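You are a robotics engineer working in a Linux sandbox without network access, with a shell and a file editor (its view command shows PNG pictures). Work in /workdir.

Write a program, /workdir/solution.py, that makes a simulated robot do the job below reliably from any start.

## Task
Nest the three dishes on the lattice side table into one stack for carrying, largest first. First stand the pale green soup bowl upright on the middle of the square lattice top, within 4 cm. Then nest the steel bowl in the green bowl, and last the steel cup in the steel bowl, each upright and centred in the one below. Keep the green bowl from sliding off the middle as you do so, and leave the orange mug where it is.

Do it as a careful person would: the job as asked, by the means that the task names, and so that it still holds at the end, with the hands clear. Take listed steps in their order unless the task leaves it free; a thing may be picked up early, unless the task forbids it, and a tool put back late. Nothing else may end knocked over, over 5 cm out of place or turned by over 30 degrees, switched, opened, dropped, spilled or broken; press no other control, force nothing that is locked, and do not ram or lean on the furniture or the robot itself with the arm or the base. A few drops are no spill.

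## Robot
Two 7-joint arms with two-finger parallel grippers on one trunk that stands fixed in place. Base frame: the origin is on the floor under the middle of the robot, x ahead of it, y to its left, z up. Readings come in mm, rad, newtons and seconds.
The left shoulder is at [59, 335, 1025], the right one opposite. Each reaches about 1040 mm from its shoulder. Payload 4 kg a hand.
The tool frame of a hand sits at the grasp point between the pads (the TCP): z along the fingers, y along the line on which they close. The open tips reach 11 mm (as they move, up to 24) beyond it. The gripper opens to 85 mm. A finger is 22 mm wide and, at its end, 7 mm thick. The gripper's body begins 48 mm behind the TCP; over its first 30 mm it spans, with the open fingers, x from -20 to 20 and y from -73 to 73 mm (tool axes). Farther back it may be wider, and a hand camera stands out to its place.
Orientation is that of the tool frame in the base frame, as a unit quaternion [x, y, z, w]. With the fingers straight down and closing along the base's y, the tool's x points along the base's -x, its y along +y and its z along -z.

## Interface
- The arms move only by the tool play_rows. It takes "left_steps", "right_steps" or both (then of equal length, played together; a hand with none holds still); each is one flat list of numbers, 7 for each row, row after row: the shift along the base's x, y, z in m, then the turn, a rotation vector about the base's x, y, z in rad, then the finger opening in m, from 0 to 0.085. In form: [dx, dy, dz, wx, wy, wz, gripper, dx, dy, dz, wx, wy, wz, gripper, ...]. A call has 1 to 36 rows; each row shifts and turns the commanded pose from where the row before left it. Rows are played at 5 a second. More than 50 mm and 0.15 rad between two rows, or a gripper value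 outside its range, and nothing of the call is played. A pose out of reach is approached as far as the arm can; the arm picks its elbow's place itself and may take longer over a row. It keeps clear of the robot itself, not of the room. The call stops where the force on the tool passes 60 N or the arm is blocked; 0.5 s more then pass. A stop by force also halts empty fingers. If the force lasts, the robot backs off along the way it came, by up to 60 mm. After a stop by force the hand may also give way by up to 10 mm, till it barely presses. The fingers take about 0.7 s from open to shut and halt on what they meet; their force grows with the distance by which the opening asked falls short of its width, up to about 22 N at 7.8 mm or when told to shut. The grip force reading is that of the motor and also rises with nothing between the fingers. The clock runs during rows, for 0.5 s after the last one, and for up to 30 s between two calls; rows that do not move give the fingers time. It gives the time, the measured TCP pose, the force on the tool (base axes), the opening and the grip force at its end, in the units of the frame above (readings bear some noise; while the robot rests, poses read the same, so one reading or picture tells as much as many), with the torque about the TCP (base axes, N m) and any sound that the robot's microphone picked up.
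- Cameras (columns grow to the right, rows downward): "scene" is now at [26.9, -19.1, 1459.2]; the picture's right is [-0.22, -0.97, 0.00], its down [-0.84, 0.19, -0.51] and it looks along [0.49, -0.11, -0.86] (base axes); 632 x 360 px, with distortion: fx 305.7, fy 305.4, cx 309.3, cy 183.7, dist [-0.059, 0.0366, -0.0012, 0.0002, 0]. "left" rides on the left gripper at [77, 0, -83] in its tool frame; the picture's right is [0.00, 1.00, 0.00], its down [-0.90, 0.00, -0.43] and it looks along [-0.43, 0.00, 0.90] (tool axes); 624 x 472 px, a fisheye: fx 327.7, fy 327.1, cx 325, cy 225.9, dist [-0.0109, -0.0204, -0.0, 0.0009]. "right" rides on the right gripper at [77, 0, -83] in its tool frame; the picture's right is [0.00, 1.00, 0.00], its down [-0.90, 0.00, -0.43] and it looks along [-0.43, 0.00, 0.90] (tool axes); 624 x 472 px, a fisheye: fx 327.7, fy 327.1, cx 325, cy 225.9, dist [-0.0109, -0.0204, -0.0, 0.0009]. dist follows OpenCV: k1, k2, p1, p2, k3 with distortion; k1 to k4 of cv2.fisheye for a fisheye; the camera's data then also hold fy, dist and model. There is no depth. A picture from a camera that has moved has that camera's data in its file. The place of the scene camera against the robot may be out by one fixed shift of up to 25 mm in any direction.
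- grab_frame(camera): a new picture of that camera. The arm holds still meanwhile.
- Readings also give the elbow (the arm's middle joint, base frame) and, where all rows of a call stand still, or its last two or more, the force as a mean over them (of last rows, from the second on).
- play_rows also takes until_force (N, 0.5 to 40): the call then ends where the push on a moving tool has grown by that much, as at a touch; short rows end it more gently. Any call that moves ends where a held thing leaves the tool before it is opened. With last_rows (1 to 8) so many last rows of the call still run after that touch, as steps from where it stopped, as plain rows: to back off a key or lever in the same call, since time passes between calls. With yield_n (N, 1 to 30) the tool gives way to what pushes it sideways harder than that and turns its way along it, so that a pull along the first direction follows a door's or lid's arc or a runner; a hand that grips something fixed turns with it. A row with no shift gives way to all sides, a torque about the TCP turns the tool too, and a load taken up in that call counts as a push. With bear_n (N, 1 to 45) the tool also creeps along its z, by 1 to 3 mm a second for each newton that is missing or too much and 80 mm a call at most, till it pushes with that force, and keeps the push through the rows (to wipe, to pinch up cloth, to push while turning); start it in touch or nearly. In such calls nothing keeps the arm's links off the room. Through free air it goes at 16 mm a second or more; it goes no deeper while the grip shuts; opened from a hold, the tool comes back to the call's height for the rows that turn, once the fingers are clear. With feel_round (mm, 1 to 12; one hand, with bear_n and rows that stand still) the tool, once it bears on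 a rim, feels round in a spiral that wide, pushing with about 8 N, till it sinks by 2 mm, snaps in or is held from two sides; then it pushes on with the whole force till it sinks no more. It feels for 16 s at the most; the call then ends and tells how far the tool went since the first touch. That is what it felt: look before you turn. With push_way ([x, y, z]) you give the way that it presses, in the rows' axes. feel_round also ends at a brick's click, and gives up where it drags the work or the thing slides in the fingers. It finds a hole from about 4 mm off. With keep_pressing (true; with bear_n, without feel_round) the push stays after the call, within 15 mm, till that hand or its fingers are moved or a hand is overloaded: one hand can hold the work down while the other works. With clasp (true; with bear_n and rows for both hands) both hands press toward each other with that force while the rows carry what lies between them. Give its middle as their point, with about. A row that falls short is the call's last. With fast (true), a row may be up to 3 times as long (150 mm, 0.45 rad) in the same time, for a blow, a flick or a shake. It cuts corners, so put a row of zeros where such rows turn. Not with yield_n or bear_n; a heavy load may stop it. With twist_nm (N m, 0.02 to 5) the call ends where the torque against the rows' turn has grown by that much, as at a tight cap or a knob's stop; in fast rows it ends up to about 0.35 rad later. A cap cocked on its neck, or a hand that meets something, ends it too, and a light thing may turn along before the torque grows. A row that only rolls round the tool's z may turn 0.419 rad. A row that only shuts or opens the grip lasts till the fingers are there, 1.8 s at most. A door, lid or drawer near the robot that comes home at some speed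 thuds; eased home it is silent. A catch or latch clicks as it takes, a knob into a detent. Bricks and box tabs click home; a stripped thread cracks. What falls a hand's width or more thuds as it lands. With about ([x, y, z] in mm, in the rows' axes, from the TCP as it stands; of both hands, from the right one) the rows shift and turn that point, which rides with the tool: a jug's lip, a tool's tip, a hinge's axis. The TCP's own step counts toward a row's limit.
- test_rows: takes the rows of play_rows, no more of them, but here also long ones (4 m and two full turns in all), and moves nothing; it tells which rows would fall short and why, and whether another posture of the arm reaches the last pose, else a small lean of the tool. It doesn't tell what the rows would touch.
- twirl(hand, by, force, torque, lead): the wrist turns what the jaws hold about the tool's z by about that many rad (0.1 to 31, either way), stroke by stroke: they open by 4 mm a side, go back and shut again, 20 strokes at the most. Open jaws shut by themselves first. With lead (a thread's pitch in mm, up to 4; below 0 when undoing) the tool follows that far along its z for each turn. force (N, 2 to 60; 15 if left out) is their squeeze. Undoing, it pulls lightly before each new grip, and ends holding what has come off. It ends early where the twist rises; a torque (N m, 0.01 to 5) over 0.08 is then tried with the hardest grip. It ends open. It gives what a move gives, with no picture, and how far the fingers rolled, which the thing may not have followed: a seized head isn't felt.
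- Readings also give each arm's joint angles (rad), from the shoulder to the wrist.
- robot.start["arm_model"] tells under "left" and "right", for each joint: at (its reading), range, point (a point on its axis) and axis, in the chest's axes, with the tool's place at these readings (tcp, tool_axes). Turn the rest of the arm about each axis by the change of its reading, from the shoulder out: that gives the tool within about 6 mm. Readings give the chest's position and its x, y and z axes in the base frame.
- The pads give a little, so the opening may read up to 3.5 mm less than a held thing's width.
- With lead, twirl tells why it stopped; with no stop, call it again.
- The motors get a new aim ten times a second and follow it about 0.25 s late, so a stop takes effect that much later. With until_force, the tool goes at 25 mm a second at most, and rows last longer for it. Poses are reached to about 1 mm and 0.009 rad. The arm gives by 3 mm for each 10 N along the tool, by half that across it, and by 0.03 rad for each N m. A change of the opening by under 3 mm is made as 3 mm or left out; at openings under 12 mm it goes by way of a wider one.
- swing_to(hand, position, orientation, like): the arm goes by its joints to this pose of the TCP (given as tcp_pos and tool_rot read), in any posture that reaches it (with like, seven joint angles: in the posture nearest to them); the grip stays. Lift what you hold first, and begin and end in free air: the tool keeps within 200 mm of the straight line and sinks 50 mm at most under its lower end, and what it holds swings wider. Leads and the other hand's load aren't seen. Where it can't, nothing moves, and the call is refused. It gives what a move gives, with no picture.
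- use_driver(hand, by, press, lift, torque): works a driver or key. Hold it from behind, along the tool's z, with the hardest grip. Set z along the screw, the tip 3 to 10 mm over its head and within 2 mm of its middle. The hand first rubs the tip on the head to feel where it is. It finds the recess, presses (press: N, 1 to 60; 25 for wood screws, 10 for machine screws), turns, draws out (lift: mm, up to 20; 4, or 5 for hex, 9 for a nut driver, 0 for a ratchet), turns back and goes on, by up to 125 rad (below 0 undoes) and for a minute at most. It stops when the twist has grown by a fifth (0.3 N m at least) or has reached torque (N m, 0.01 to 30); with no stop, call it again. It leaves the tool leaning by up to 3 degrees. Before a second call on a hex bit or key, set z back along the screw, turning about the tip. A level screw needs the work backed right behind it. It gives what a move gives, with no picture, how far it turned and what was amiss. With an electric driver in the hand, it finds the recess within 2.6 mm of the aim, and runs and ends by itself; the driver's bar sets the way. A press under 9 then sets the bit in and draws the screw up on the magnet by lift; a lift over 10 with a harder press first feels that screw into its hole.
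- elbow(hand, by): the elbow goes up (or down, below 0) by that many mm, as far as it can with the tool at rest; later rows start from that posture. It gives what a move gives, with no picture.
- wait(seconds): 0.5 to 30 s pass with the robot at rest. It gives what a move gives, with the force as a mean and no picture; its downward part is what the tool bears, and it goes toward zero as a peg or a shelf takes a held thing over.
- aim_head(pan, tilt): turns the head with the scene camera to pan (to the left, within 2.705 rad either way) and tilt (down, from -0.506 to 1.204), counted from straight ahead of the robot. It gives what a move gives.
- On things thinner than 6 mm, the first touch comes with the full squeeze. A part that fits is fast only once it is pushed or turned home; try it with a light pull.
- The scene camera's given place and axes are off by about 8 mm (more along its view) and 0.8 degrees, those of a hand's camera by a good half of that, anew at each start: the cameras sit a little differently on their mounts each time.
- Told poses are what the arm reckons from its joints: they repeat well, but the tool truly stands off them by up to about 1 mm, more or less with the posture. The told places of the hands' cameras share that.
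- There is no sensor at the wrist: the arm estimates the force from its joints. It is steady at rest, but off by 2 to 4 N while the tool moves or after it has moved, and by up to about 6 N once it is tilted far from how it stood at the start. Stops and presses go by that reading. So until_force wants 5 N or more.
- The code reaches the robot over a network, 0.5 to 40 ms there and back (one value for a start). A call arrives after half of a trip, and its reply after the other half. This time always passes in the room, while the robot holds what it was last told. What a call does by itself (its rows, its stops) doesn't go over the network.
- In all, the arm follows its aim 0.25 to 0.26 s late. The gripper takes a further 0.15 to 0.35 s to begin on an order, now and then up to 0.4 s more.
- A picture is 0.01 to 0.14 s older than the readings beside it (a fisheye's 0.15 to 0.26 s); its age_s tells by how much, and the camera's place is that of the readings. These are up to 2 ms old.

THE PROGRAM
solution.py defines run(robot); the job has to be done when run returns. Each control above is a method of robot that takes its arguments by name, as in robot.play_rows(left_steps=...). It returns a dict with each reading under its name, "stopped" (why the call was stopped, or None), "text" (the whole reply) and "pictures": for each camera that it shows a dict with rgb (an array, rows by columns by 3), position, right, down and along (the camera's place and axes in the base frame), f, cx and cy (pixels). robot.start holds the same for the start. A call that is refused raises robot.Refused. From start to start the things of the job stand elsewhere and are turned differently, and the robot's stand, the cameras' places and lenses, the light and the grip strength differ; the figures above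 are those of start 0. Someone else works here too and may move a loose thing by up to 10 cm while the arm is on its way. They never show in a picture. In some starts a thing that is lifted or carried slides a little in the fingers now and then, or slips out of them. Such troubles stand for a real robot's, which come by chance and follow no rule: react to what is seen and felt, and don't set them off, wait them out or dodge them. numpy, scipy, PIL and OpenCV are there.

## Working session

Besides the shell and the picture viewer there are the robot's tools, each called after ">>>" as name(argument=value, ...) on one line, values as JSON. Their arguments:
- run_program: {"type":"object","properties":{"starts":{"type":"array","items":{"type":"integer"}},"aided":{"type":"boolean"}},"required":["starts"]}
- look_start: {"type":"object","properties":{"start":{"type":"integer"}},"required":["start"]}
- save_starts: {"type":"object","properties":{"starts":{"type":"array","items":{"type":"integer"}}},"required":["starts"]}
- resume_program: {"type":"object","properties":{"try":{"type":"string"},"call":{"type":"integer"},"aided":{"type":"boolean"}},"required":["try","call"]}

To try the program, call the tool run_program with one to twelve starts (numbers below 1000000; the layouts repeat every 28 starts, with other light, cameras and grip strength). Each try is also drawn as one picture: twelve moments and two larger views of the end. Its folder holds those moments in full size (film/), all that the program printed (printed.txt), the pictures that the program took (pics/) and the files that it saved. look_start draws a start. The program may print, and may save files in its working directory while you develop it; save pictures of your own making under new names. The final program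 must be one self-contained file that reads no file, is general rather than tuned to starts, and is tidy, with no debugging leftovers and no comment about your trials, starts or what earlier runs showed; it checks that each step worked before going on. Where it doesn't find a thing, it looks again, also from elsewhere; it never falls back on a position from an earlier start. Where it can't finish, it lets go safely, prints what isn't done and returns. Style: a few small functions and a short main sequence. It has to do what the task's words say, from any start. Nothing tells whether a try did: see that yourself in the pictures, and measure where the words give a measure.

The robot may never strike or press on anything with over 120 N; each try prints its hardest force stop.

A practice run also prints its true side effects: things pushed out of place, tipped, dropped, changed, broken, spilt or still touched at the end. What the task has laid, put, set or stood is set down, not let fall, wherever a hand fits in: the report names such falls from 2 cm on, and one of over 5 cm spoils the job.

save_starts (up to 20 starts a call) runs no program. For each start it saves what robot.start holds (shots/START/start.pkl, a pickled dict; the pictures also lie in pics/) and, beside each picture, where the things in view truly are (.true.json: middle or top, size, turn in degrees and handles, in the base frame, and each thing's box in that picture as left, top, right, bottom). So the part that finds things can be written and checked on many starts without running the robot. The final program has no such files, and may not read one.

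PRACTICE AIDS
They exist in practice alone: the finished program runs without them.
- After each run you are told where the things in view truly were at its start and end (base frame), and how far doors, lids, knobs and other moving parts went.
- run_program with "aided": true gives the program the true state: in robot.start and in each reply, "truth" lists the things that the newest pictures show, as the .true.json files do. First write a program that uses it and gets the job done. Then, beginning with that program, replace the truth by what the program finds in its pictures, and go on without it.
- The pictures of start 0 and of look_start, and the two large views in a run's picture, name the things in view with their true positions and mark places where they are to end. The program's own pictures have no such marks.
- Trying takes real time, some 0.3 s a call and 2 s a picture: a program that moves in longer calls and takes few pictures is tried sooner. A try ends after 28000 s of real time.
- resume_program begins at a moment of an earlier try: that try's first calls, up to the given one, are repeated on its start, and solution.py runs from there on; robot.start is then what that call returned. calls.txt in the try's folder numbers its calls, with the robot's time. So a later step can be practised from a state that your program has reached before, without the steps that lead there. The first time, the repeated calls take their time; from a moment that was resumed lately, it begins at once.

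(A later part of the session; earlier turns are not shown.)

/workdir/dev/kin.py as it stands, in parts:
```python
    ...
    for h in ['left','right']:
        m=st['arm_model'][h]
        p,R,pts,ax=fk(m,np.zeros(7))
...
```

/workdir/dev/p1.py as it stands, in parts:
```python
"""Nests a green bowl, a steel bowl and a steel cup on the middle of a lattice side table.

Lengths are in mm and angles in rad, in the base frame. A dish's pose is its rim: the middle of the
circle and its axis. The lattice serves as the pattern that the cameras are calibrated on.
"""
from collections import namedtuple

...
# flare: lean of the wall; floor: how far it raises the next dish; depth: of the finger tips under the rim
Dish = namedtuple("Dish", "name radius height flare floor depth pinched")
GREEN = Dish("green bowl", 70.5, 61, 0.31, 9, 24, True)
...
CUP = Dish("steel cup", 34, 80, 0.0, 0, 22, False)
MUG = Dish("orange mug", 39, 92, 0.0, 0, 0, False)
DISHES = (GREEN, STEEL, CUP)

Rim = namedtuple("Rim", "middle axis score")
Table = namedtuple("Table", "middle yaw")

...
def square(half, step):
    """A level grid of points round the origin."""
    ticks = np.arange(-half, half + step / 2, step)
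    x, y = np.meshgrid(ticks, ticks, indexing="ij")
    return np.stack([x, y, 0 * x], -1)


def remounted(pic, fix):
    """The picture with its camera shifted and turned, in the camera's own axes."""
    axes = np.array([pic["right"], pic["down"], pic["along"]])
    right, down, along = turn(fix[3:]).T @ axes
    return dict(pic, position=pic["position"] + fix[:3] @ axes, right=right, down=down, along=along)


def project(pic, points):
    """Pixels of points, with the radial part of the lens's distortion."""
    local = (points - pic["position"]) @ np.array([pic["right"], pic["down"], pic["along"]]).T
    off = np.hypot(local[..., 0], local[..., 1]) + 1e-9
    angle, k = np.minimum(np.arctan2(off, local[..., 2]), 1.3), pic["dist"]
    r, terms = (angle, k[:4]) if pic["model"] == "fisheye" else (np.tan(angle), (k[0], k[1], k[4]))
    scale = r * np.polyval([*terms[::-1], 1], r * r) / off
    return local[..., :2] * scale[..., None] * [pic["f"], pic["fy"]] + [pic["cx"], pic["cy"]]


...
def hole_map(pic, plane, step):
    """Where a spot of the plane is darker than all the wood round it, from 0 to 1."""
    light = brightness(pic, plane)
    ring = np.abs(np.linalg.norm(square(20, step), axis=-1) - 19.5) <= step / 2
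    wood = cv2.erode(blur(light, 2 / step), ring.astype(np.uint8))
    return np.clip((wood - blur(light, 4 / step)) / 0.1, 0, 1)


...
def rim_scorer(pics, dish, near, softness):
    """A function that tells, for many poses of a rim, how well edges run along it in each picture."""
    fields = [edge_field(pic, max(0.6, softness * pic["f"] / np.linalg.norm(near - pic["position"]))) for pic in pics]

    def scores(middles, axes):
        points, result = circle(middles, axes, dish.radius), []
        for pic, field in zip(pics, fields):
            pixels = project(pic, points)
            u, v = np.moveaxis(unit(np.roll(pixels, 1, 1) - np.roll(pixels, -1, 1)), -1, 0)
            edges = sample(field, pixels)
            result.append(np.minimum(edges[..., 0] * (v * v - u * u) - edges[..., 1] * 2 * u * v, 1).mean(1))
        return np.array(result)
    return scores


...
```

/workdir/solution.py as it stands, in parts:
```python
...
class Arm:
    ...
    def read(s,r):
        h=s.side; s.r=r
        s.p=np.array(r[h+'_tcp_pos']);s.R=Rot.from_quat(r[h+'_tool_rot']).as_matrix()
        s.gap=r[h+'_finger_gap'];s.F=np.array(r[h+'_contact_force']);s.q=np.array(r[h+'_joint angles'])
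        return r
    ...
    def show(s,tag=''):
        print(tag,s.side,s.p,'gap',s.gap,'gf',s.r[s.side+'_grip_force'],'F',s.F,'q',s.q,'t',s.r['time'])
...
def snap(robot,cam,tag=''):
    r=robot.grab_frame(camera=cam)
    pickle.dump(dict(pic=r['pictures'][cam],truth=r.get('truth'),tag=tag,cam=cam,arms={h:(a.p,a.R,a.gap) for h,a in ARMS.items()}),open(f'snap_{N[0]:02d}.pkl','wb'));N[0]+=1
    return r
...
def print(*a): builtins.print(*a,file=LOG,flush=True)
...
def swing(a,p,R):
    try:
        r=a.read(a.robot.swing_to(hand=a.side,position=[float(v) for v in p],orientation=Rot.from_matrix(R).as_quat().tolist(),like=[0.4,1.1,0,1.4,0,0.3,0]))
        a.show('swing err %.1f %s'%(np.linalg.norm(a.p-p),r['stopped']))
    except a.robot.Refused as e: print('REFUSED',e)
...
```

```bash
cd /workdir && cat > dev/main.py <<'E'
"""Nests a green bowl, a steel bowl and a steel cup on the middle of a lattice side table.

Lengths are in mm and angles in rad, in the base frame. A dish is located by its rim, a circle of known
size. The hand cameras are calibrated on the lattice. The main loop looks at the table, moves the one
dish that is due and looks again, so a dish that was shifted or has slipped is simply taken up anew.
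"""
from collections import namedtuple

import cv2
import numpy as np
from scipy.optimize import least_squares
from scipy.spatial.transform import Rotation

# flare: lean of the wall; floor: how far the dish raises the next one; depth: of the finger tips under the rim
Dish = namedtuple("Dish", "name radius height flare floor depth pinched")
GREEN = Dish("green bowl", 71, 61, 0.31, 8.5, 24, True)
STEEL = Dish("steel bowl", 49.5, 55, 0.05, 4.5, 19, True)
CUP = Dish("steel cup", 33.5, 79, 0.0, 0, 22, False)
MUG = Dish("orange mug", 38.5, 91, 0.0, 0, 0, False)
STACK = (GREEN, STEEL, CUP)

Rim = namedtuple("Rim", "middle axis score")
Table = namedtuple("Table", "middle yaw")
Pose = namedtuple("Pose", "place axes")
Grip = namedtuple("Grip", "cost arm pick put")

UP = np.array([0.0, 0.0, 1.0])
PITCH = np.array([40.0, 38.0])  # of the lattice's 11 by 11 holes
CELLS = np.array([(i, j) for i in range(-5, 6) for j in range(-5, 6)])
MOUNT_DOUBT = np.array([4, 4, 8, 0.008, 0.008, 0.008])  # of a hand camera's place and turn
CAMERA = np.array([77, 0, -83])  # in the tool frame
WRIST = np.array([0, 0, -310])
ELBOW_UP = [0.4, 1.1, 0, 1.4, 0, 0.3, 0]
# Views of the table: the hand's heading toward the robot's other side, its lean, and how far back and up the camera is
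SIDE_VIEW = (1.0, 0.8, 280, 410)
TOP_VIEWS = ((1.3, 0.55, 120, 380), (0.5, 0.45, 60, 430), (-0.3, 0.6, 100, 340))
SEEN = 0.45  # least edge score of a rim, summed over the pictures


class GiveUp(Exception):
    """The job cannot be carried on."""


# ---------------------------------------------------------------- geometry

def turn(vector):
    return Rotation.from_rotvec(vector).as_matrix()


def unit(vectors):
    return vectors / (np.linalg.norm(vectors, axis=-1, keepdims=True) + 1e-9)


def level(heading):
    return np.array([np.cos(heading), np.sin(heading), 0.0])


def apart(a, b):
    """Level distance between points."""
    return np.linalg.norm((a - b)[..., :2], axis=-1)


def angle(a, b):
    return np.arccos(np.clip(a @ b, -1, 1))


def tip_over(a, b):
    """The shortest turn that takes direction a to b."""
    return turn(unit(np.cross(a, b)) * angle(a, b))


def raised(pose, height):
    return Pose(pose.place + height * UP, pose.axes)


def square(half, step):
    """A level grid of points round the origin."""
    ticks = np.arange(-half, half + step / 2, step)
    x, y = np.meshgrid(ticks, ticks, indexing="ij")
    return np.stack([x, y, 0 * x], -1)


def remounted(pic, fix):
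    """The picture with its camera shifted and turned, in the camera's own axes."""
    axes = np.array([pic["right"], pic["down"], pic["along"]])
    right, down, along = turn(fix[3:]).T @ axes
    return dict(pic, position=pic["position"] + fix[:3] @ axes, right=right, down=down, along=along)


def project(pic, points):
    """Pixels of points, with the radial part of the lens's distortion."""
    local = (points - pic["position"]) @ np.array([pic["right"], pic["down"], pic["along"]]).T
    off = np.hypot(local[..., 0], local[..., 1]) + 1e-9
    bend, k = np.minimum(np.arctan2(off, local[..., 2]), 1.3), pic["dist"]
    r, terms = (bend, k[:4]) if pic["model"] == "fisheye" else (np.tan(bend), (k[0], k[1], k[4]))
    scale = r * np.polyval([*terms[::-1], 1], r * r) / off
    return local[..., :2] * scale[..., None] * [pic["f"], pic["fy"]] + [pic["cx"], pic["cy"]]


def sample(image, pixels):
    return cv2.remap(image, pixels.astype(np.float32), None, cv2.INTER_LINEAR)


def blur(image, sigma):
    return cv2.GaussianBlur(image, (0, 0), sigma)


# ---------------------------------------------------------------- seeing the lattice

def brightness(pic, points):
    return np.log(sample(pic["rgb"], project(pic, points)).mean(-1, dtype=np.float32) + 15)


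def hole_places(table, cells=CELLS):
    return table.middle + np.pad(cells * PITCH, ((0, 0), (0, 1))) @ turn(table.yaw * UP).T


def hole_map(pic, plane, step):
    """Where a spot of the plane is darker than all the wood round it, from 0 to 1."""
    light = brightness(pic, plane)
    ring = np.abs(np.linalg.norm(square(20, step), axis=-1) - 19.5) <= step / 2
    wood = cv2.erode(blur(light, 2 / step), ring.astype(np.uint8))
    return np.clip((wood - blur(light, 4 / step)) / 0.1, 0, 1)


def match_lattice(pics, near, reach, rises, degrees, step=4):
    """The table within reach of `near` that has most holes where the pictures show some, and their share."""
    best, size, edge = (near, 0), 2 * reach // step + 1, 300 // step
    for rise in rises:
        plane = square(300 + reach, step) + near.middle + rise * UP
        holes = blur(np.mean([hole_map(pic, plane, step) for pic in pics], 0), 3 / step)
        for yaw in near.yaw + np.radians(degrees):
            spots = np.round(hole_places(Table(0, yaw))[:, :2] / step).astype(int) + edge
            score = sum(holes[i:i + size, j:j + size] for i, j in spots) / len(spots)
            i, j = np.unravel_index(score.argmax(), score.shape)
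            if score[i, j] > best[1]:
                best = Table(plane[i + edge, j + edge], yaw), score[i, j]
    return best


def find_holes(pic, table):
    """The cells of the lattice that show as clean holes, and the places where they show."""
    table, _ = match_lattice([pic], table, 16, range(-16, 17, 8), [-1, 0, 1])
    patch = square(21, 1.5)
    frame = np.abs(patch).max(-1) > 17
    patch = patch @ turn(table.yaw * UP).T
    spots, clean = hole_places(table), np.zeros(len(CELLS), bool)
    for k, spot in enumerate(spots):
        for _ in range(3):
            light = brightness(pic, spot + patch)
            shade = np.median(light[frame]) - light
            dark = np.clip((shade - 0.05) / 0.12, 0, 1) * ~frame + 1e-9
            spot += np.tensordot(dark, patch) / dark.sum()
        clean[k] = 100 < dark.sum() < 285 and np.abs(shade[frame]).max() < 0.25
    return CELLS[clean], project(pic, spots)[clean]


def calibrate(shots, table):
    """Fits the table and both cameras' mounts to the holes in (hand number, picture) pairs.

    Returns them with the number of holes that agree, for the camera that has fewer."""
    def misses(v):
        fixes = v[4:].reshape(2, 6) * MOUNT_DOUBT
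        return [project(remounted(pic, fixes[hand]), hole_places(Table(v[:3], v[3]), cells)) - pixels
                for (hand, pic), (cells, pixels) in zip(shots, holes)]

    v, fixes = np.r_[table.middle, table.yaw, np.zeros(12)], np.zeros((2, 6))
    for loss in ("soft_l1", "cauchy"):
        holes = [find_holes(remounted(pic, fixes[hand]), table) for hand, pic in shots]
        v = least_squares(lambda v: np.r_[np.vstack(misses(v)).ravel(), v[4:]], v,
                          loss=loss, f_scale=0.7, x_scale="jac").x
        fixes = v[4:].reshape(2, 6) * MOUNT_DOUBT
        mended = [remounted(pic, fixes[hand]) for hand, pic in shots]
        table, _ = match_lattice(mended, Table(v[:3], v[3]), 120, [0], [0])
        v[:2] += (np.round((table.middle - v[:3]) @ turn(v[3] * UP) / [*PITCH, 1]) * [*PITCH, 0] @ turn(-v[3] * UP))[:2]
    agree = np.bincount([hand for hand, _ in shots], [np.sum(np.abs(miss).max(1) < 1.5) for miss in misses(v)])
    return Table(v[:3], v[3]), fixes, agree.min()


# ---------------------------------------------------------------- seeing rims

def edge_field(rgb):
    """Edges evened out for contrast, as double-angle vectors: dark to light counts like light to dark."""
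    tone = blur(np.sqrt(rgb.astype(np.float32) + 8), 0.8)
    gx, gy = cv2.Sobel(tone, -1, 1, 0, scale=1 / 8), cv2.Sobel(tone, -1, 0, 1, scale=1 / 8)
    size = np.sqrt((gx * gx + gy * gy).sum(-1)) + 1e-6
    field = np.dstack([(gx * gx - gy * gy).sum(-1), (2 * gx * gy).sum(-1)])
    return field / (2 * size * (blur(size, 3) + 0.06))[..., None]


def circles(middles, axes, radius, count=48):
    side = unit(np.cross(axes, [0.3, 0.8, 0.5]))[:, None]
    round_ = np.arange(count)[:, None] * 2 * np.pi / count
    return middles[:, None] + radius * (side * np.cos(round_) + np.cross(axes[:, None], side) * np.sin(round_))


def rim_scorer(pics, dish, near, softness):
    """A function that tells, for many poses of a rim, how well edges run along it in each picture."""
    sigmas = [max(0.6, softness * pic["f"] / np.linalg.norm(near - pic["position"])) for pic in pics]
    fields = [blur(pic["edges"], sigma) * float(np.hypot(1, sigma / 1.4)) for pic, sigma in zip(pics, sigmas)]

    def scores(middles, axes):
        points, result = circles(middles, axes, dish.radius), []
        for pic, field in zip(pics, fields):
            pixels = project(pic, points)
            u, v = np.moveaxis(unit(np.roll(pixels, 1, 1) - np.roll(pixels, -1, 1)), -1, 0)
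            edges = sample(field, pixels)
            result.append(np.minimum(edges[..., 0] * (v * v - u * u) - edges[..., 1] * 2 * u * v, 1).mean(1))
        return np.array(result)
    return scores


def fit_rim(pics, dish, guess, shift, rise, tilt):
    """The best rim round a guess, by a narrowing random search that begins with that shift, rise and tilt."""
    random = np.random.default_rng(0)
    spread = np.array([shift, shift, rise, tilt, tilt, tilt])
    poses = np.r_[guess.middle, guess.axis][None]
    for softness in (2.5, 1):
        scores = rim_scorer(pics, dish, guess.middle, softness)
        for _ in range(4):
            tries = poses[random.integers(len(poses), size=800)] + random.normal(size=(800, 6)) * spread
            poses = np.vstack([poses, tries])
            poses[:, 3:] = unit(poses[:, 3:])
            each = scores(poses[:, :3], poses[:, 3:])
            order = np.argsort(-each.sum(0))[:16]
            poses, spread = poses[order], spread * 0.62
    return Rim(poses[0, :3], poses[0, 3:], each[:, order[0]])


def nested_rim(dish, rims):
    """Where the dish's rim belongs in the dish before it."""
    host = STACK[STACK.index(dish) - 1]
    return Rim(rims[host].middle + (dish.height + host.floor - host.height) * UP, UP, None)


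def find_rim(pics, dish, table, rims):
    """The likeliest rim of a dish that stands on the table clear of `rims`, or in the dish before it."""
    spots = square(215, 5).reshape(-1, 3) @ turn(table.yaw * UP).T + table.middle + dish.height * UP
    for other, rim in rims.items():
        spots = spots[apart(spots, rim.middle) > other.radius + dish.radius - 15]
    score = rim_scorer(pics, dish, table.middle, 2.5)(spots, np.tile(UP, (len(spots), 1))).sum(0)
    found = [fit_rim(pics, dish, Rim(spots[score.argmax()], UP, None), 3, 1.5, 0)]
    if dish in STACK[1:] and STACK[STACK.index(dish) - 1] in rims:
        found.append(fit_rim(pics, dish, nested_rim(dish, rims), 6, 3, 0.08))
    return max(found, key=lambda rim: rim.score.sum())


def find_rims(pics, table):
    """The rims of all things that the pictures show clearly."""
    rims = {}
    for dish in (GREEN, STEEL, CUP, MUG):
        rim = find_rim(pics, dish, table, rims)
        if rim.score.sum() > SEEN:
            rims[dish] = rim
    return rims


# ---------------------------------------------------------------- the arms

class Arm:
    """One arm with its gripper and camera."""

    def __init__(self, robot, side):
        self.robot, self.side, self.sign = robot, side, 1 if side == "left" else -1
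        self.shoulder = np.add(robot.start["chest position"], robot.start["arm_model"][side]["point"][1])
        self.opening, self.fix = 85, np.zeros(6)
        self.read(robot.start)

    def read(self, reply):
        axes = Rotation.from_quat(reply[self.side + "_tool_rot"]).as_matrix()
        self.pose = Pose(np.array(reply[self.side + "_tcp_pos"], float), axes)
        self.gap, self.stopped = reply[self.side + "_finger_gap"], reply["stopped"]

    def steps(self, rows):
        return {self.side + "_steps": [float(x) for row in rows for x in (*row, self.opening / 1000)]}

    def rows(self, poses, pace):
        """Rows through the poses, about `pace` mm long and easing in and out of each pose."""
        rows = []
        for start, end in zip([self.pose, *poses], poses):
            shift, twist = end.place - start.place, Rotation.from_matrix(end.axes @ start.axes.T).as_rotvec()
            count = int(max(np.linalg.norm(shift) / pace, np.linalg.norm(twist) / 0.07)) + 1
            rows += [np.r_[shift / 1000, twist] * part for part in -np.diff(np.cos(np.linspace(0, np.pi, count + 1))) / 2]
        return rows

    def at(self, pose):
        return np.linalg.norm(self.pose.place - pose.place) < 6 and np.abs(self.pose.axes - pose.axes).max() < 0.05

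    def move(self, *poses, pace=20, **limits):
        """Goes straight from pose to pose; tells whether it got to the last one."""
        rows = self.rows(poses, pace)
        for k in range(0, len(rows), 36):
            self.read(self.robot.play_rows(**self.steps(rows[k:k + 36]), **limits))
            if self.stopped:
                return False
        return self.at(poses[-1])

    def can_move(self, *poses):
        rows = [np.r_[(b.place - a.place) / 1000, Rotation.from_matrix(b.axes @ a.axes.T).as_rotvec()]
                for a, b in zip([self.pose, *poses], poses)]
        return "fall short" not in self.robot.test_rows(**self.steps(rows))["text"]

    def swing(self, pose):
        """Goes through free air to a pose, ending with the elbow up and the wrist far from its stops."""
        try:
            self.read(self.robot.swing_to(hand=self.side, position=pose.place.tolist(), like=ELBOW_UP,
                                          orientation=Rotation.from_matrix(pose.axes).as_quat().tolist()))
        except self.robot.Refused:
            return self.can_move(pose) and self.move(pose)
        return self.at(pose)

    def open(self, opening):
        self.opening = opening
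        self.read(self.robot.play_rows(**self.steps([np.zeros(6)])))

    def holds(self, dish):
        return 1.2 < self.gap < 14 if dish.pinched else abs(self.gap - 2 * dish.radius - 3) < 10

    def picture(self):
        pic = self.robot.grab_frame(camera=self.side)["pictures"][self.side]
        return dict(remounted(pic, self.fix), edges=edge_field(pic["rgb"]))

    def view(self, table, heading, lean, back, height):
        """Brings the camera to a view of the table."""
        ahead = level(-self.sign * heading)
        axes = np.column_stack([ahead, np.cross(ahead, UP), -UP]) @ turn([0, lean, 0])
        return self.swing(Pose(table.middle - back * ahead + height * UP - axes @ CAMERA, axes))

    def withdraw(self, table):
        """Rises clear of the dishes and goes to the side, from where the camera sees the whole table."""
        short = table.middle[2] + 190 - self.pose.place[2]
        if short > 0:
            self.move(raised(self.pose, short))
        if self.opening < 85:
            self.open(85)
        self.view(table, *SIDE_VIEW)


def look(arms):
    """Pictures from these hands, once they have come to rest."""
    reply = arms[0].robot.wait(seconds=0.5)
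    for arm in arms:
        arm.read(reply)
    return [arm.picture() for arm in arms]


# ---------------------------------------------------------------- looking round

def spot_table(robot):
    """The table's rough place, from the head camera."""
    pic = robot.start["pictures"]["scene"]
    for pan, tilt in ((0, 1.0), (0.5, 0.9), (-0.5, 0.9), (0, 0.6), (None, None)):
        ahead = Table(np.array([750.0, 0, 500]), 0)
        table, score = match_lattice([pic], ahead, 352, range(-100, 101, 25), np.arange(0, 180, 2.5))
        if score > 0.35:
            return table
        if pan is not None:
            robot.aim_head(pan=pan, tilt=tilt)
            pic = robot.grab_frame(camera="scene")["pictures"]["scene"]
    raise GiveUp("the lattice table was not found")


def measure_table(robot, arms):
    """Looks at the lattice from several sides with both hands; gives the table and corrects the cameras."""
    table = spot_table(robot)
    shots = [(hand, robot.start["pictures"][arm.side]) for hand, arm in enumerate(arms)]
    for arm in arms:
        arm.withdraw(table)
    for _ in range(2):
        for hand, arm in enumerate(arms):
            for view in (*TOP_VIEWS, SIDE_VIEW):
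                arm.view(table, *view)
                shots.append((hand, look([arm])[0]))
        table, _ = match_lattice([pic for _, pic in shots], table, 100, range(-48, 49, 8), range(-3, 4))
        table, fixes, agree = calibrate(shots, table)
        if agree > 60:
            for arm, fix in zip(arms, fixes):
                arm.fix = fix
            return table
    raise GiveUp("the lattice could not be measured")


def survey(arms, table):
    """The rims of the things on the table; where one is missing, the hands look from above as well."""
    pics = look(arms)
    rims = find_rims(pics, table)
    for view in TOP_VIEWS:
        if len(rims) == 4:
            break
        for arm in arms:
            arm.view(table, *view)
            pics.append(look([arm])[0])
            arm.withdraw(table)
        rims = find_rims(pics[-2:], table)
    return rims


# ---------------------------------------------------------------- planning

def grip_pose(dish, rim, heading, side, lean):
    """The tool on a rim: it pinches a bowl's wall on that side, or spans the cup, leaning along the heading."""
    ahead = level(heading)
    out = side * np.cross(UP, ahead)
    down = -np.cos(dish.flare) * UP - np.sin(dish.flare) * out
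    axes = np.column_stack([ahead, np.cross(down, ahead), down]) @ turn([0, lean, 0])
    tips = 24 if dish.pinched else 17
    place = (dish.pinched * dish.radius * out - 9 * np.sin(lean) * ahead
             + (dish.depth - tips * np.cos(lean) - 5 * abs(np.sin(lean))) * down)
    tilt = tip_over(UP, rim.axis)
    return Pose(rim.middle + tilt @ place, tilt @ axes)


def hand_outline(opening):
    """Points on the outside of the fingers, the gripper's body and the camera, in the tool frame."""
    half = opening / 2
    finger = ((11, half + 7, 22), (11, half + 14, 0), (19, half + 28, -25), (20, 73, -50), (35, 60, -80))
    return np.array([(a * x, b * y, z) for x, y, z in finger for a in (-1, 0, 1) for b in (-1, 1)]
                    + [CAMERA + (a, b, 20) for a in (-20, 20) for b in (-20, 20)])


def holds_inside(host, host_rim, dish, rim):
    return host.radius > dish.radius and apart(rim.middle, host_rim.middle) < host.radius


def approach_opening(dish, rims):
    nested = any(holds_inside(host, rim, dish, rims[dish]) for host, rim in rims.items())
    return 85 if not dish.pinched else 16 if nested else 36


def pose_cost(arm, pose, outline, things, table):
    """How awkward a tool pose is: by the arm's stretch, the wrist's twist and the room round the hand."""
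    wrist = pose.place + pose.axes @ WRIST - arm.shoulder
    stretch = max(np.linalg.norm(wrist), np.linalg.norm(wrist + 130 * UP))
    twist = angle(pose.axes[:, 1], unit(np.cross(wrist, UP)))
    points = pose.place + outline @ pose.axes.T
    room = min([points[:, 2].min() - table.middle[2]]
               + [np.maximum(apart(points, rim.middle) - thing.radius - 2, points[:, 2] - rim.middle[2]).min()
                  for thing, rim in things.items()])
    if stretch > 718 or twist > 1.9 or room < 3:
        return np.inf
    return 0.3 * twist ** 2 + max(0, 25 - room) ** 2 / 50 + max(0, stretch - 690) / 60


def plan_grips(arms, table, rims, dish, goal):
    """Ways to take the dish from its place to the goal, the easiest first."""
    outline, grips = hand_outline(approach_opening(dish, rims)), []
    for arm in arms:
        across = max(0, -arm.sign * (rims[dish].middle - table.middle)[1]) / 100
        for side in (1, -1) if dish.pinched else (1,):
            for lean in np.radians(range(0, 46, 5)):
                ends = []
                for rim in (rims[dish], goal):
                    things = {thing: at for thing, at in rims.items()
                              if thing != dish and not holds_inside(thing, at, dish, rim)}
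                    poses = [grip_pose(dish, rim, heading, side, lean) for heading in np.radians(range(0, 360, 12))]
                    ends.append(min(((pose_cost(arm, pose, outline, things, table), pose) for pose in poses),
                                    key=lambda pair: pair[0]))
                grips.append(Grip(ends[0][0] + ends[1][0] + 2 * lean + across, arm, ends[0][1], ends[1][1]))
    return sorted((grip for grip in grips if grip.cost < np.inf), key=lambda grip: grip.cost)


def room_at(spots, dish, things):
    """Level gap between the dish, were it at these spots, and the nearest of the things."""
    gaps = [apart(spots, rim.middle) - thing.radius - dish.radius - 2 for thing, rim in things.items()]
    return np.min(gaps + [np.full(len(spots), 100.0)], 0)


def without(rims, *dishes):
    return {dish: rim for dish, rim in rims.items() if dish not in dishes}


def middle_spot(table, things):
    """The free place for the green bowl nearest to the table's middle, if there is one close to it."""
    spots = square(22, 2).reshape(-1, 3) + table.middle + GREEN.height * UP
    off, room = apart(spots, table.middle), room_at(spots, GREEN, things)
    cost = np.where((off <= 22) & (room > 6), off + 2 * np.maximum(0, 12 - room), np.inf)
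    return Rim(spots[cost.argmin()], UP, None) if cost.min() < np.inf else None


def spare_spot(table, rims, dish):
    """A free place near by to stand a dish out of the way, off the green bowl's way to the middle."""
    spots = square(160, 10).reshape(-1, 3) @ turn(table.yaw * UP).T + table.middle + dish.height * UP
    way = np.linspace(rims[GREEN].middle, table.middle, 8)
    room = np.min([room_at(spots, dish, {**without(rims, dish), GREEN: Rim(at, UP, None)}) for at in way], 0)
    cost = apart(spots, rims[dish].middle) + 0.5 * spots[:, 0] + 20 * np.maximum(0, 30 - room)
    return Rim(spots[cost.argmin()], UP, None)


def in_place(dish, table, rims):
    if dish not in rims or angle(rims[dish].axis, UP) > 0.14:
        return False
    if dish == GREEN:
        return apart(rims[dish].middle, table.middle) < 32
    off = rims[dish].middle - nested_rim(dish, rims).middle
    return np.hypot(*off[:2]) < 9 and abs(off[2]) < 8


def next_move(table, rims):
    """The dish to move now and where to; None once the stack stands."""
    due = next((dish for dish in STACK if not in_place(dish, table, rims)), None)
    if due is None:
        return None
    if due not in rims:
        raise GiveUp(f"the {due.name} was not found standing on the table")
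    others = [dish for dish in STACK[::-1] if dish in rims and dish != due]
    hosts = (due, GREEN) if due == STEEL else (due,)
    blockers = [dish for dish in others if any(holds_inside(host, rims[host], dish, rims[dish]) for host in hosts)]
    goal = middle_spot(table, without(rims, GREEN)) if due == GREEN else nested_rim(due, rims)
    if goal is None and not blockers:
        if not others or middle_spot(table, without(rims, *STACK)) is None:
            raise GiveUp("the middle of the table is not free")
        blockers = sorted(others, key=lambda dish: apart(rims[dish].middle, table.middle) - dish.radius)
    return (blockers[0], spare_spot(table, rims, blockers[0])) if blockers else (due, goal)


def travel_height(dish, start, end, things, table):
    """Height of the rim at which the dish's foot clears the table and whatever is on the way."""
    way = np.linspace(start, end, 40)
    tops = [rim.middle[2] for thing, rim in things.items()
            if room_at(way, dish, {thing: rim}).min() < min(10, room_at(way[[0, -1]], dish, {thing: rim}).min() - 1)
            or room_at(way, dish, {thing: rim}).min() < 4]
    return max([table.middle[2], *tops]) + dish.height + 20


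# ---------------------------------------------------------------- handling

def reach_over(grips):
    """Brings a hand over the dish for the first grip whose whole way the arm can follow."""
    for grip in grips[:6]:
        if grip.arm.swing(raised(grip.pick, 130)) and grip.arm.can_move(
                grip.pick, raised(grip.pick, 95), raised(grip.put, 85), grip.put, raised(grip.put, 100)):
            return grip
        yield_ = None
    return None


def take(arms, table, rims, dish, grip):
    """Comes down on the dish, checking on the way that nothing has been moved, and shuts the fingers."""
    arm, pick = grip.arm, grip.pick
    arm.open(approach_opening(dish, rims))
    if not arm.move(raised(pick, 60), until_force=10):
        return False
    now = find_rims(look(arms), table)
    if dish not in now or any(apart(now[thing].middle, rims[thing].middle) > 10 for thing in now if thing in rims):
        return False
    pick = Pose(pick.place + now[dish].middle - rims[dish].middle, pick.axes)
    rims[dish] = now[dish]
    if not arm.move(raised(pick, 35), pick, pace=5, until_force=8):
        return False
    rim = fit_rim(look(arms), dish, rims[dish], 4, 2, 0.02)
    if rim.score.sum() < SEEN or apart(rim.middle, rims[dish].middle) > 7:
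        return False
    arm.open(0)
    return arm.holds(dish)


def carried(rim, before, after):
    """The rim after the tool that holds it has gone from one pose to another."""
    change = after.axes @ before.axes.T
    return Rim(after.place + change @ (rim.middle - before.place), change @ rim.axis, rim.score)


def see_held(pics, dish, expected):
    """The held dish's rim, which may have slid in the fingers."""
    rim = fit_rim(pics, dish, expected, 6, 6, 0.1)
    return rim if rim.score.sum() > SEEN else expected


def pose_for(arm, rim, goal, axes):
    """The tool pose, turned about as in `axes`, that brings the held rim to the goal."""
    held = carried(rim, arm.pose, Pose(np.zeros(3), axes))
    mend = tip_over(held.axis, goal.axis)
    return Pose(goal.middle - mend @ held.middle, mend @ axes)


def bring(arms, arm, table, rims, dish, goal, axes):
    """Carries the held dish to the goal and lowers it till it stands; rims[dish] follows it all the way."""
    def go(*poses, **how):
        before = arm.pose
        arrived = arm.move(*poses, **how)
        rims[dish] = carried(rims[dish], before, arm.pose)
        return arrived and arm.holds(dish)

    height = travel_height(dish, rims[dish].middle, goal.middle, without(rims, dish), table)
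    put = pose_for(arm, rims[dish], goal, axes)
    if not go(raised(arm.pose, max(0, height - rims[dish].middle[2])), raised(put, height - goal.middle[2]), pace=14):
        return False
    pics = look(arms)
    rims[dish] = see_held(pics, dish, rims[dish])
    put = pose_for(arm, rims[dish], goal, axes)
    if not go(raised(put, height - goal.middle[2]), raised(put, 14), pace=10):
        return False
    rims[dish] = see_held(look(arms), dish, rims[dish])
    put = pose_for(arm, rims[dish], goal, axes)
    go(raised(put, 10), raised(put, -2), pace=2, until_force=6)
    return arm.holds(dish) and rims[dish].middle[2] < goal.middle[2] + 10


def let_go(arm, dish):
    arm.open({GREEN: 28, STEEL: 14, CUP: 85}[dish])
    arm.move(raised(arm.pose, 45), pace=8)


def move_dish(arms, table, rims, dish, goal):
    """One try at moving a dish; the hand ends empty and out of the way."""
    grip = None
    for option in plan_grips(arms, table, rims, dish, goal)[:6]:
        if grip and option.arm is not grip.arm:
            grip.arm.withdraw(table)
        grip = option
        if grip.arm.swing(raised(grip.pick, 130)) and grip.arm.can_move(
                grip.pick, raised(grip.pick, 95), raised(grip.put, 85), grip.put, raised(grip.put, 100)):
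            break
    else:
        raise GiveUp(f"no hand can take the {dish.name} to its place")
    arm, origin = grip.arm, rims[dish]
    if take(arms, table, rims, dish, grip):
        if not bring(arms, arm, table, rims, dish, goal, grip.put.axes) and arm.holds(dish):
            bring(arms, arm, table, rims, dish, origin, grip.pick.axes)
    if arm.opening == 0:
        let_go(arm, dish)
    arm.withdraw(table)


def run(robot):
    arms = [Arm(robot, "left"), Arm(robot, "right")]
    try:
        table = measure_table(robot, arms)
        for _ in range(14):
            rims = survey(arms, table)
            move = next_move(table, rims)
            if move is None:
                print("The three dishes stand nested on the middle of the table.")
                return
            move_dish(arms, table, rims, *move)
        raise GiveUp("too many tries")
    except GiveUp as reason:
        print(f"The stack is not finished: {reason}.")
E
python3 - <<'E'
s=open('/workdir/dev/main.py').read()
a=s.index('def reach_over');b=s.index('def take(')
open('/workdir/dev/main.py','w').write(s[:a]+s[b:])
E
cat > dev/wrap.py <<'E'


# ======== development wrapper
import pickle as _pk, time as _tm, builtins as _b
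np.set_printoptions(suppress=True, linewidth=200, precision=2)
_LOG = open('log.txt', 'w'); _ST = dict(t=0, n=0, truth={}, ev=[], pics=0)
_N = {GREEN: 'soup bowl', STEEL: 'steel rice bowl', CUP: 'steel cup', MUG: 'mug'}
def _log(*a): _b.print('%5.1f' % _ST['t'], *a, file=_LOG, flush=True)
def _true(d):
    t = _ST['truth'].get(_N[d]); return t and (t['centre'], t['tilt'])
def _err(d, r):
    t = _ST['truth'].get(_N[d])
    if not t or d == MUG: return '%s %s s%s' % (d.name[:7], r.middle.round(), r.score)
    return '%s %s e%s tilt %.0f/%d s%s' % (d.name[:7], r.middle.round(), (r.middle - r.axis * (d.height / 2 - (d == CUP) * .5) - t['centre']).round(1), np.degrees(angle(r.axis, UP)), t['tilt'], r.score)
class _Rob:
    def __init__(s, r): s.r = r; s.start = r.start; s.Refused = r.Refused
    def __getattr__(s, name):
        def f(**kw):
            _ST['n'] += 1
            try: out = getattr(s.r, name)(**kw)
            except s.Refused as e: _log('REFUSED', name, e); _ST['ev'].append('refused'); raise
            _ST['t'] = out.get('time', _ST['t'])
            for t in out.get('truth') or []:
                if 'centre' in t: _ST['truth'][t['name']] = t
                elif 'top' in t: _ST['top'] = t['top']
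            if name in ('play_rows', 'swing_to'):
                h = kw.get('hand') or ('left' if 'left_steps' in kw else 'right')
                _log('  #%d' % _ST['n'], name, h, out[h + '_tcp_pos'], 'gap', out[h + '_finger_gap'], 'F', out[h + '_contact_force'], 'q', np.array(out[h + '_joint angles']), (out['stopped'] or '')[:75])
                if out['stopped'] and 'as was asked' not in out['stopped']: _ST['ev'].append('stop@%d:%s' % (_ST['n'], out['stopped'][25:60]))
                for l in out['text'].split('\n'):
                    if 'sound' in l or 'heard' in l or 'short' in l: _log('     ', l[:200])
            if name == 'test_rows' and 'fall short' in out['text']: _log('TEST', out['text'][:200]); _ST['ev'].append('test')
            return out
        return f
def _wrap(name, after):
    f = globals()[name]
    def g(*a, **k):
        t = _tm.process_time(); r = f(*a, **k); after(r, a, _tm.process_time() - t); return r
    globals()[name] = g
def _save(r, a, t):
    _ST['pics'] += 1
    _pk.dump(dict(pics=[{k: v for k, v in p.items() if k != 'edges'} for p in r], truth=dict(_ST['truth']), table=_ST.get('table'), t=_ST['t'], n=_ST['n'],
                  arms=[(x.side, tuple(x.pose), x.gap) for x in a[0]]), open('look_%02d.pkl' % _ST['pics'], 'wb'))
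    _log('LOOK', _ST['pics'], '#%d' % _ST['n'])
def _tab(r, a, t): _ST['table'] = tuple(r); _log('TABLE', r, 'err', r.middle - _ST.get('top', 0), [x.fix for x in a[1]], '%.1fs' % t)
_wrap('look', _save)
_wrap('measure_table', _tab)
_wrap('calibrate', lambda r, a, t: _log('CAL agree', r[2]))
_wrap('find_rims', lambda r, a, t: _log('RIMS %.1fs' % t, *['\n         ' + _err(d, x) for d, x in r.items()]))
_wrap('see_held', lambda r, a, t: _log('HELD', _err(a[1], r), 'vs expected', r.middle - a[2].middle, '%.1f deg' % np.degrees(angle(r.axis, a[2].axis))))
_wrap('next_move', lambda r, a, t: (_log('NEXT', r and (r[0].name, r[1].middle)), _ST['ev'].append(r and r[0].name[-7:].replace(' ', ''))))
_wrap('plan_grips', lambda r, a, t: _log('PLAN %.1fs' % t, len(r), [(round(g.cost, 2), g.arm.side) for g in r[:3]]))
_wrap('take', lambda r, a, t: (_log('TAKE', r), r or _ST['ev'].append('NOTAKE')))
_wrap('bring', lambda r, a, t: (_log('BRING', r), r or _ST['ev'].append('NOBRING')))
_run = run
def run(robot):
    _run(_Rob(robot)); _b.print(*_ST['ev'])
E
cat > mk.sh <<'E'
#!/bin/sh
cat /workdir/dev/main.py /workdir/dev/wrap.py > /workdir/solution.py && python3 -m py_compile /workdir/solution.py && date
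E
chmod +x mk.sh; ./mk.sh
```

```text
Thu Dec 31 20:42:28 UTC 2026
```

>>> run_program(starts=[4,12], aided=true)

```text
start 4: the program ran to its end; ended at 222 s after 146 calls; force stops 0; side effects: none; picture: runs/009_start4/film.png
truly, at the start (base frame, mm): soup bowl middle [769.0, -154.0, 526.0], turned 55.0 degrees; lattice tray top [739.0, 81.0, 495.0], turned -135.0 degrees; steel rice bowl middle [639.0, 222.0, 523.0], turned -125.0 degrees; steel cup middle [803.0, 222.0, 535.0], turned -83.0 degrees; radio tuning dial middle [666.0, -997.0, 889.0], turned to 0.0 degrees (shut 0.0, open 240.0)
truly, at the end (base frame, mm): soup bowl middle [740.0, 83.0, 526.0], turned 52.0 degrees; lattice tray top [739.0, 81.0, 495.0], turned -135.0 degrees; steel rice bowl middle [739.0, 83.0, 531.0], turned -111.0 degrees; steel cup middle [744.0, 87.0, 547.0], turned -143.0 degrees; lattice tray middle [739.0, 81.0, 491.0], turned -133.0 degrees
truly, parts that move: radio tuning dial turns from 0 (shut) to 240 (open) degrees: 0 at the start, 0 to 0 on the way, 0 at the end
The three dishes stand nested on the middle of the table.
enbowl elbowl eelcup stop@100:nd): the held thing left the tool;  NOBRING eelcup eelcup NOTAKE None

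start 12: the program ran to its end; ended at 526 s after 368 calls; force stops 0; side effects: none; picture: runs/009_start12/film.png
truly, at the start (base frame, mm): soup bowl middle [666.0, -24.0, 526.0], turned 48.0 degrees; lattice tray top [704.0, 46.0, 495.0], turned -135.0 degrees; steel rice bowl middle [490.0, 49.0, 523.0], turned 149.0 degrees; steel cup middle [777.0, 135.0, 535.0], turned 76.0 degrees; lattice tray middle [704.0, 46.0, 491.0], turned -133.0 degrees
truly, at the end (base frame, mm): soup bowl middle [702.0, 44.0, 526.0], turned -38.0 degrees; lattice tray top [704.0, 46.0, 495.0], turned -135.0 degrees; steel rice bowl middle [702.0, 44.0, 531.0], turned 167.0 degrees; steel cup middle [498.0, -5.0, 535.0], turned -4.0 degrees; lattice tray middle [704.0, 46.0, 491.0], turned -133.0 degrees
The stack is not finished: too many tries.
enbowl enbowl enbowl enbowl enbowl elbowl NOBRING elbowl NOTAKE enbowl elbowl eelcup eelcup eelcup NOTAKE eelcup NOTAKE eelcup NOTAKE
```

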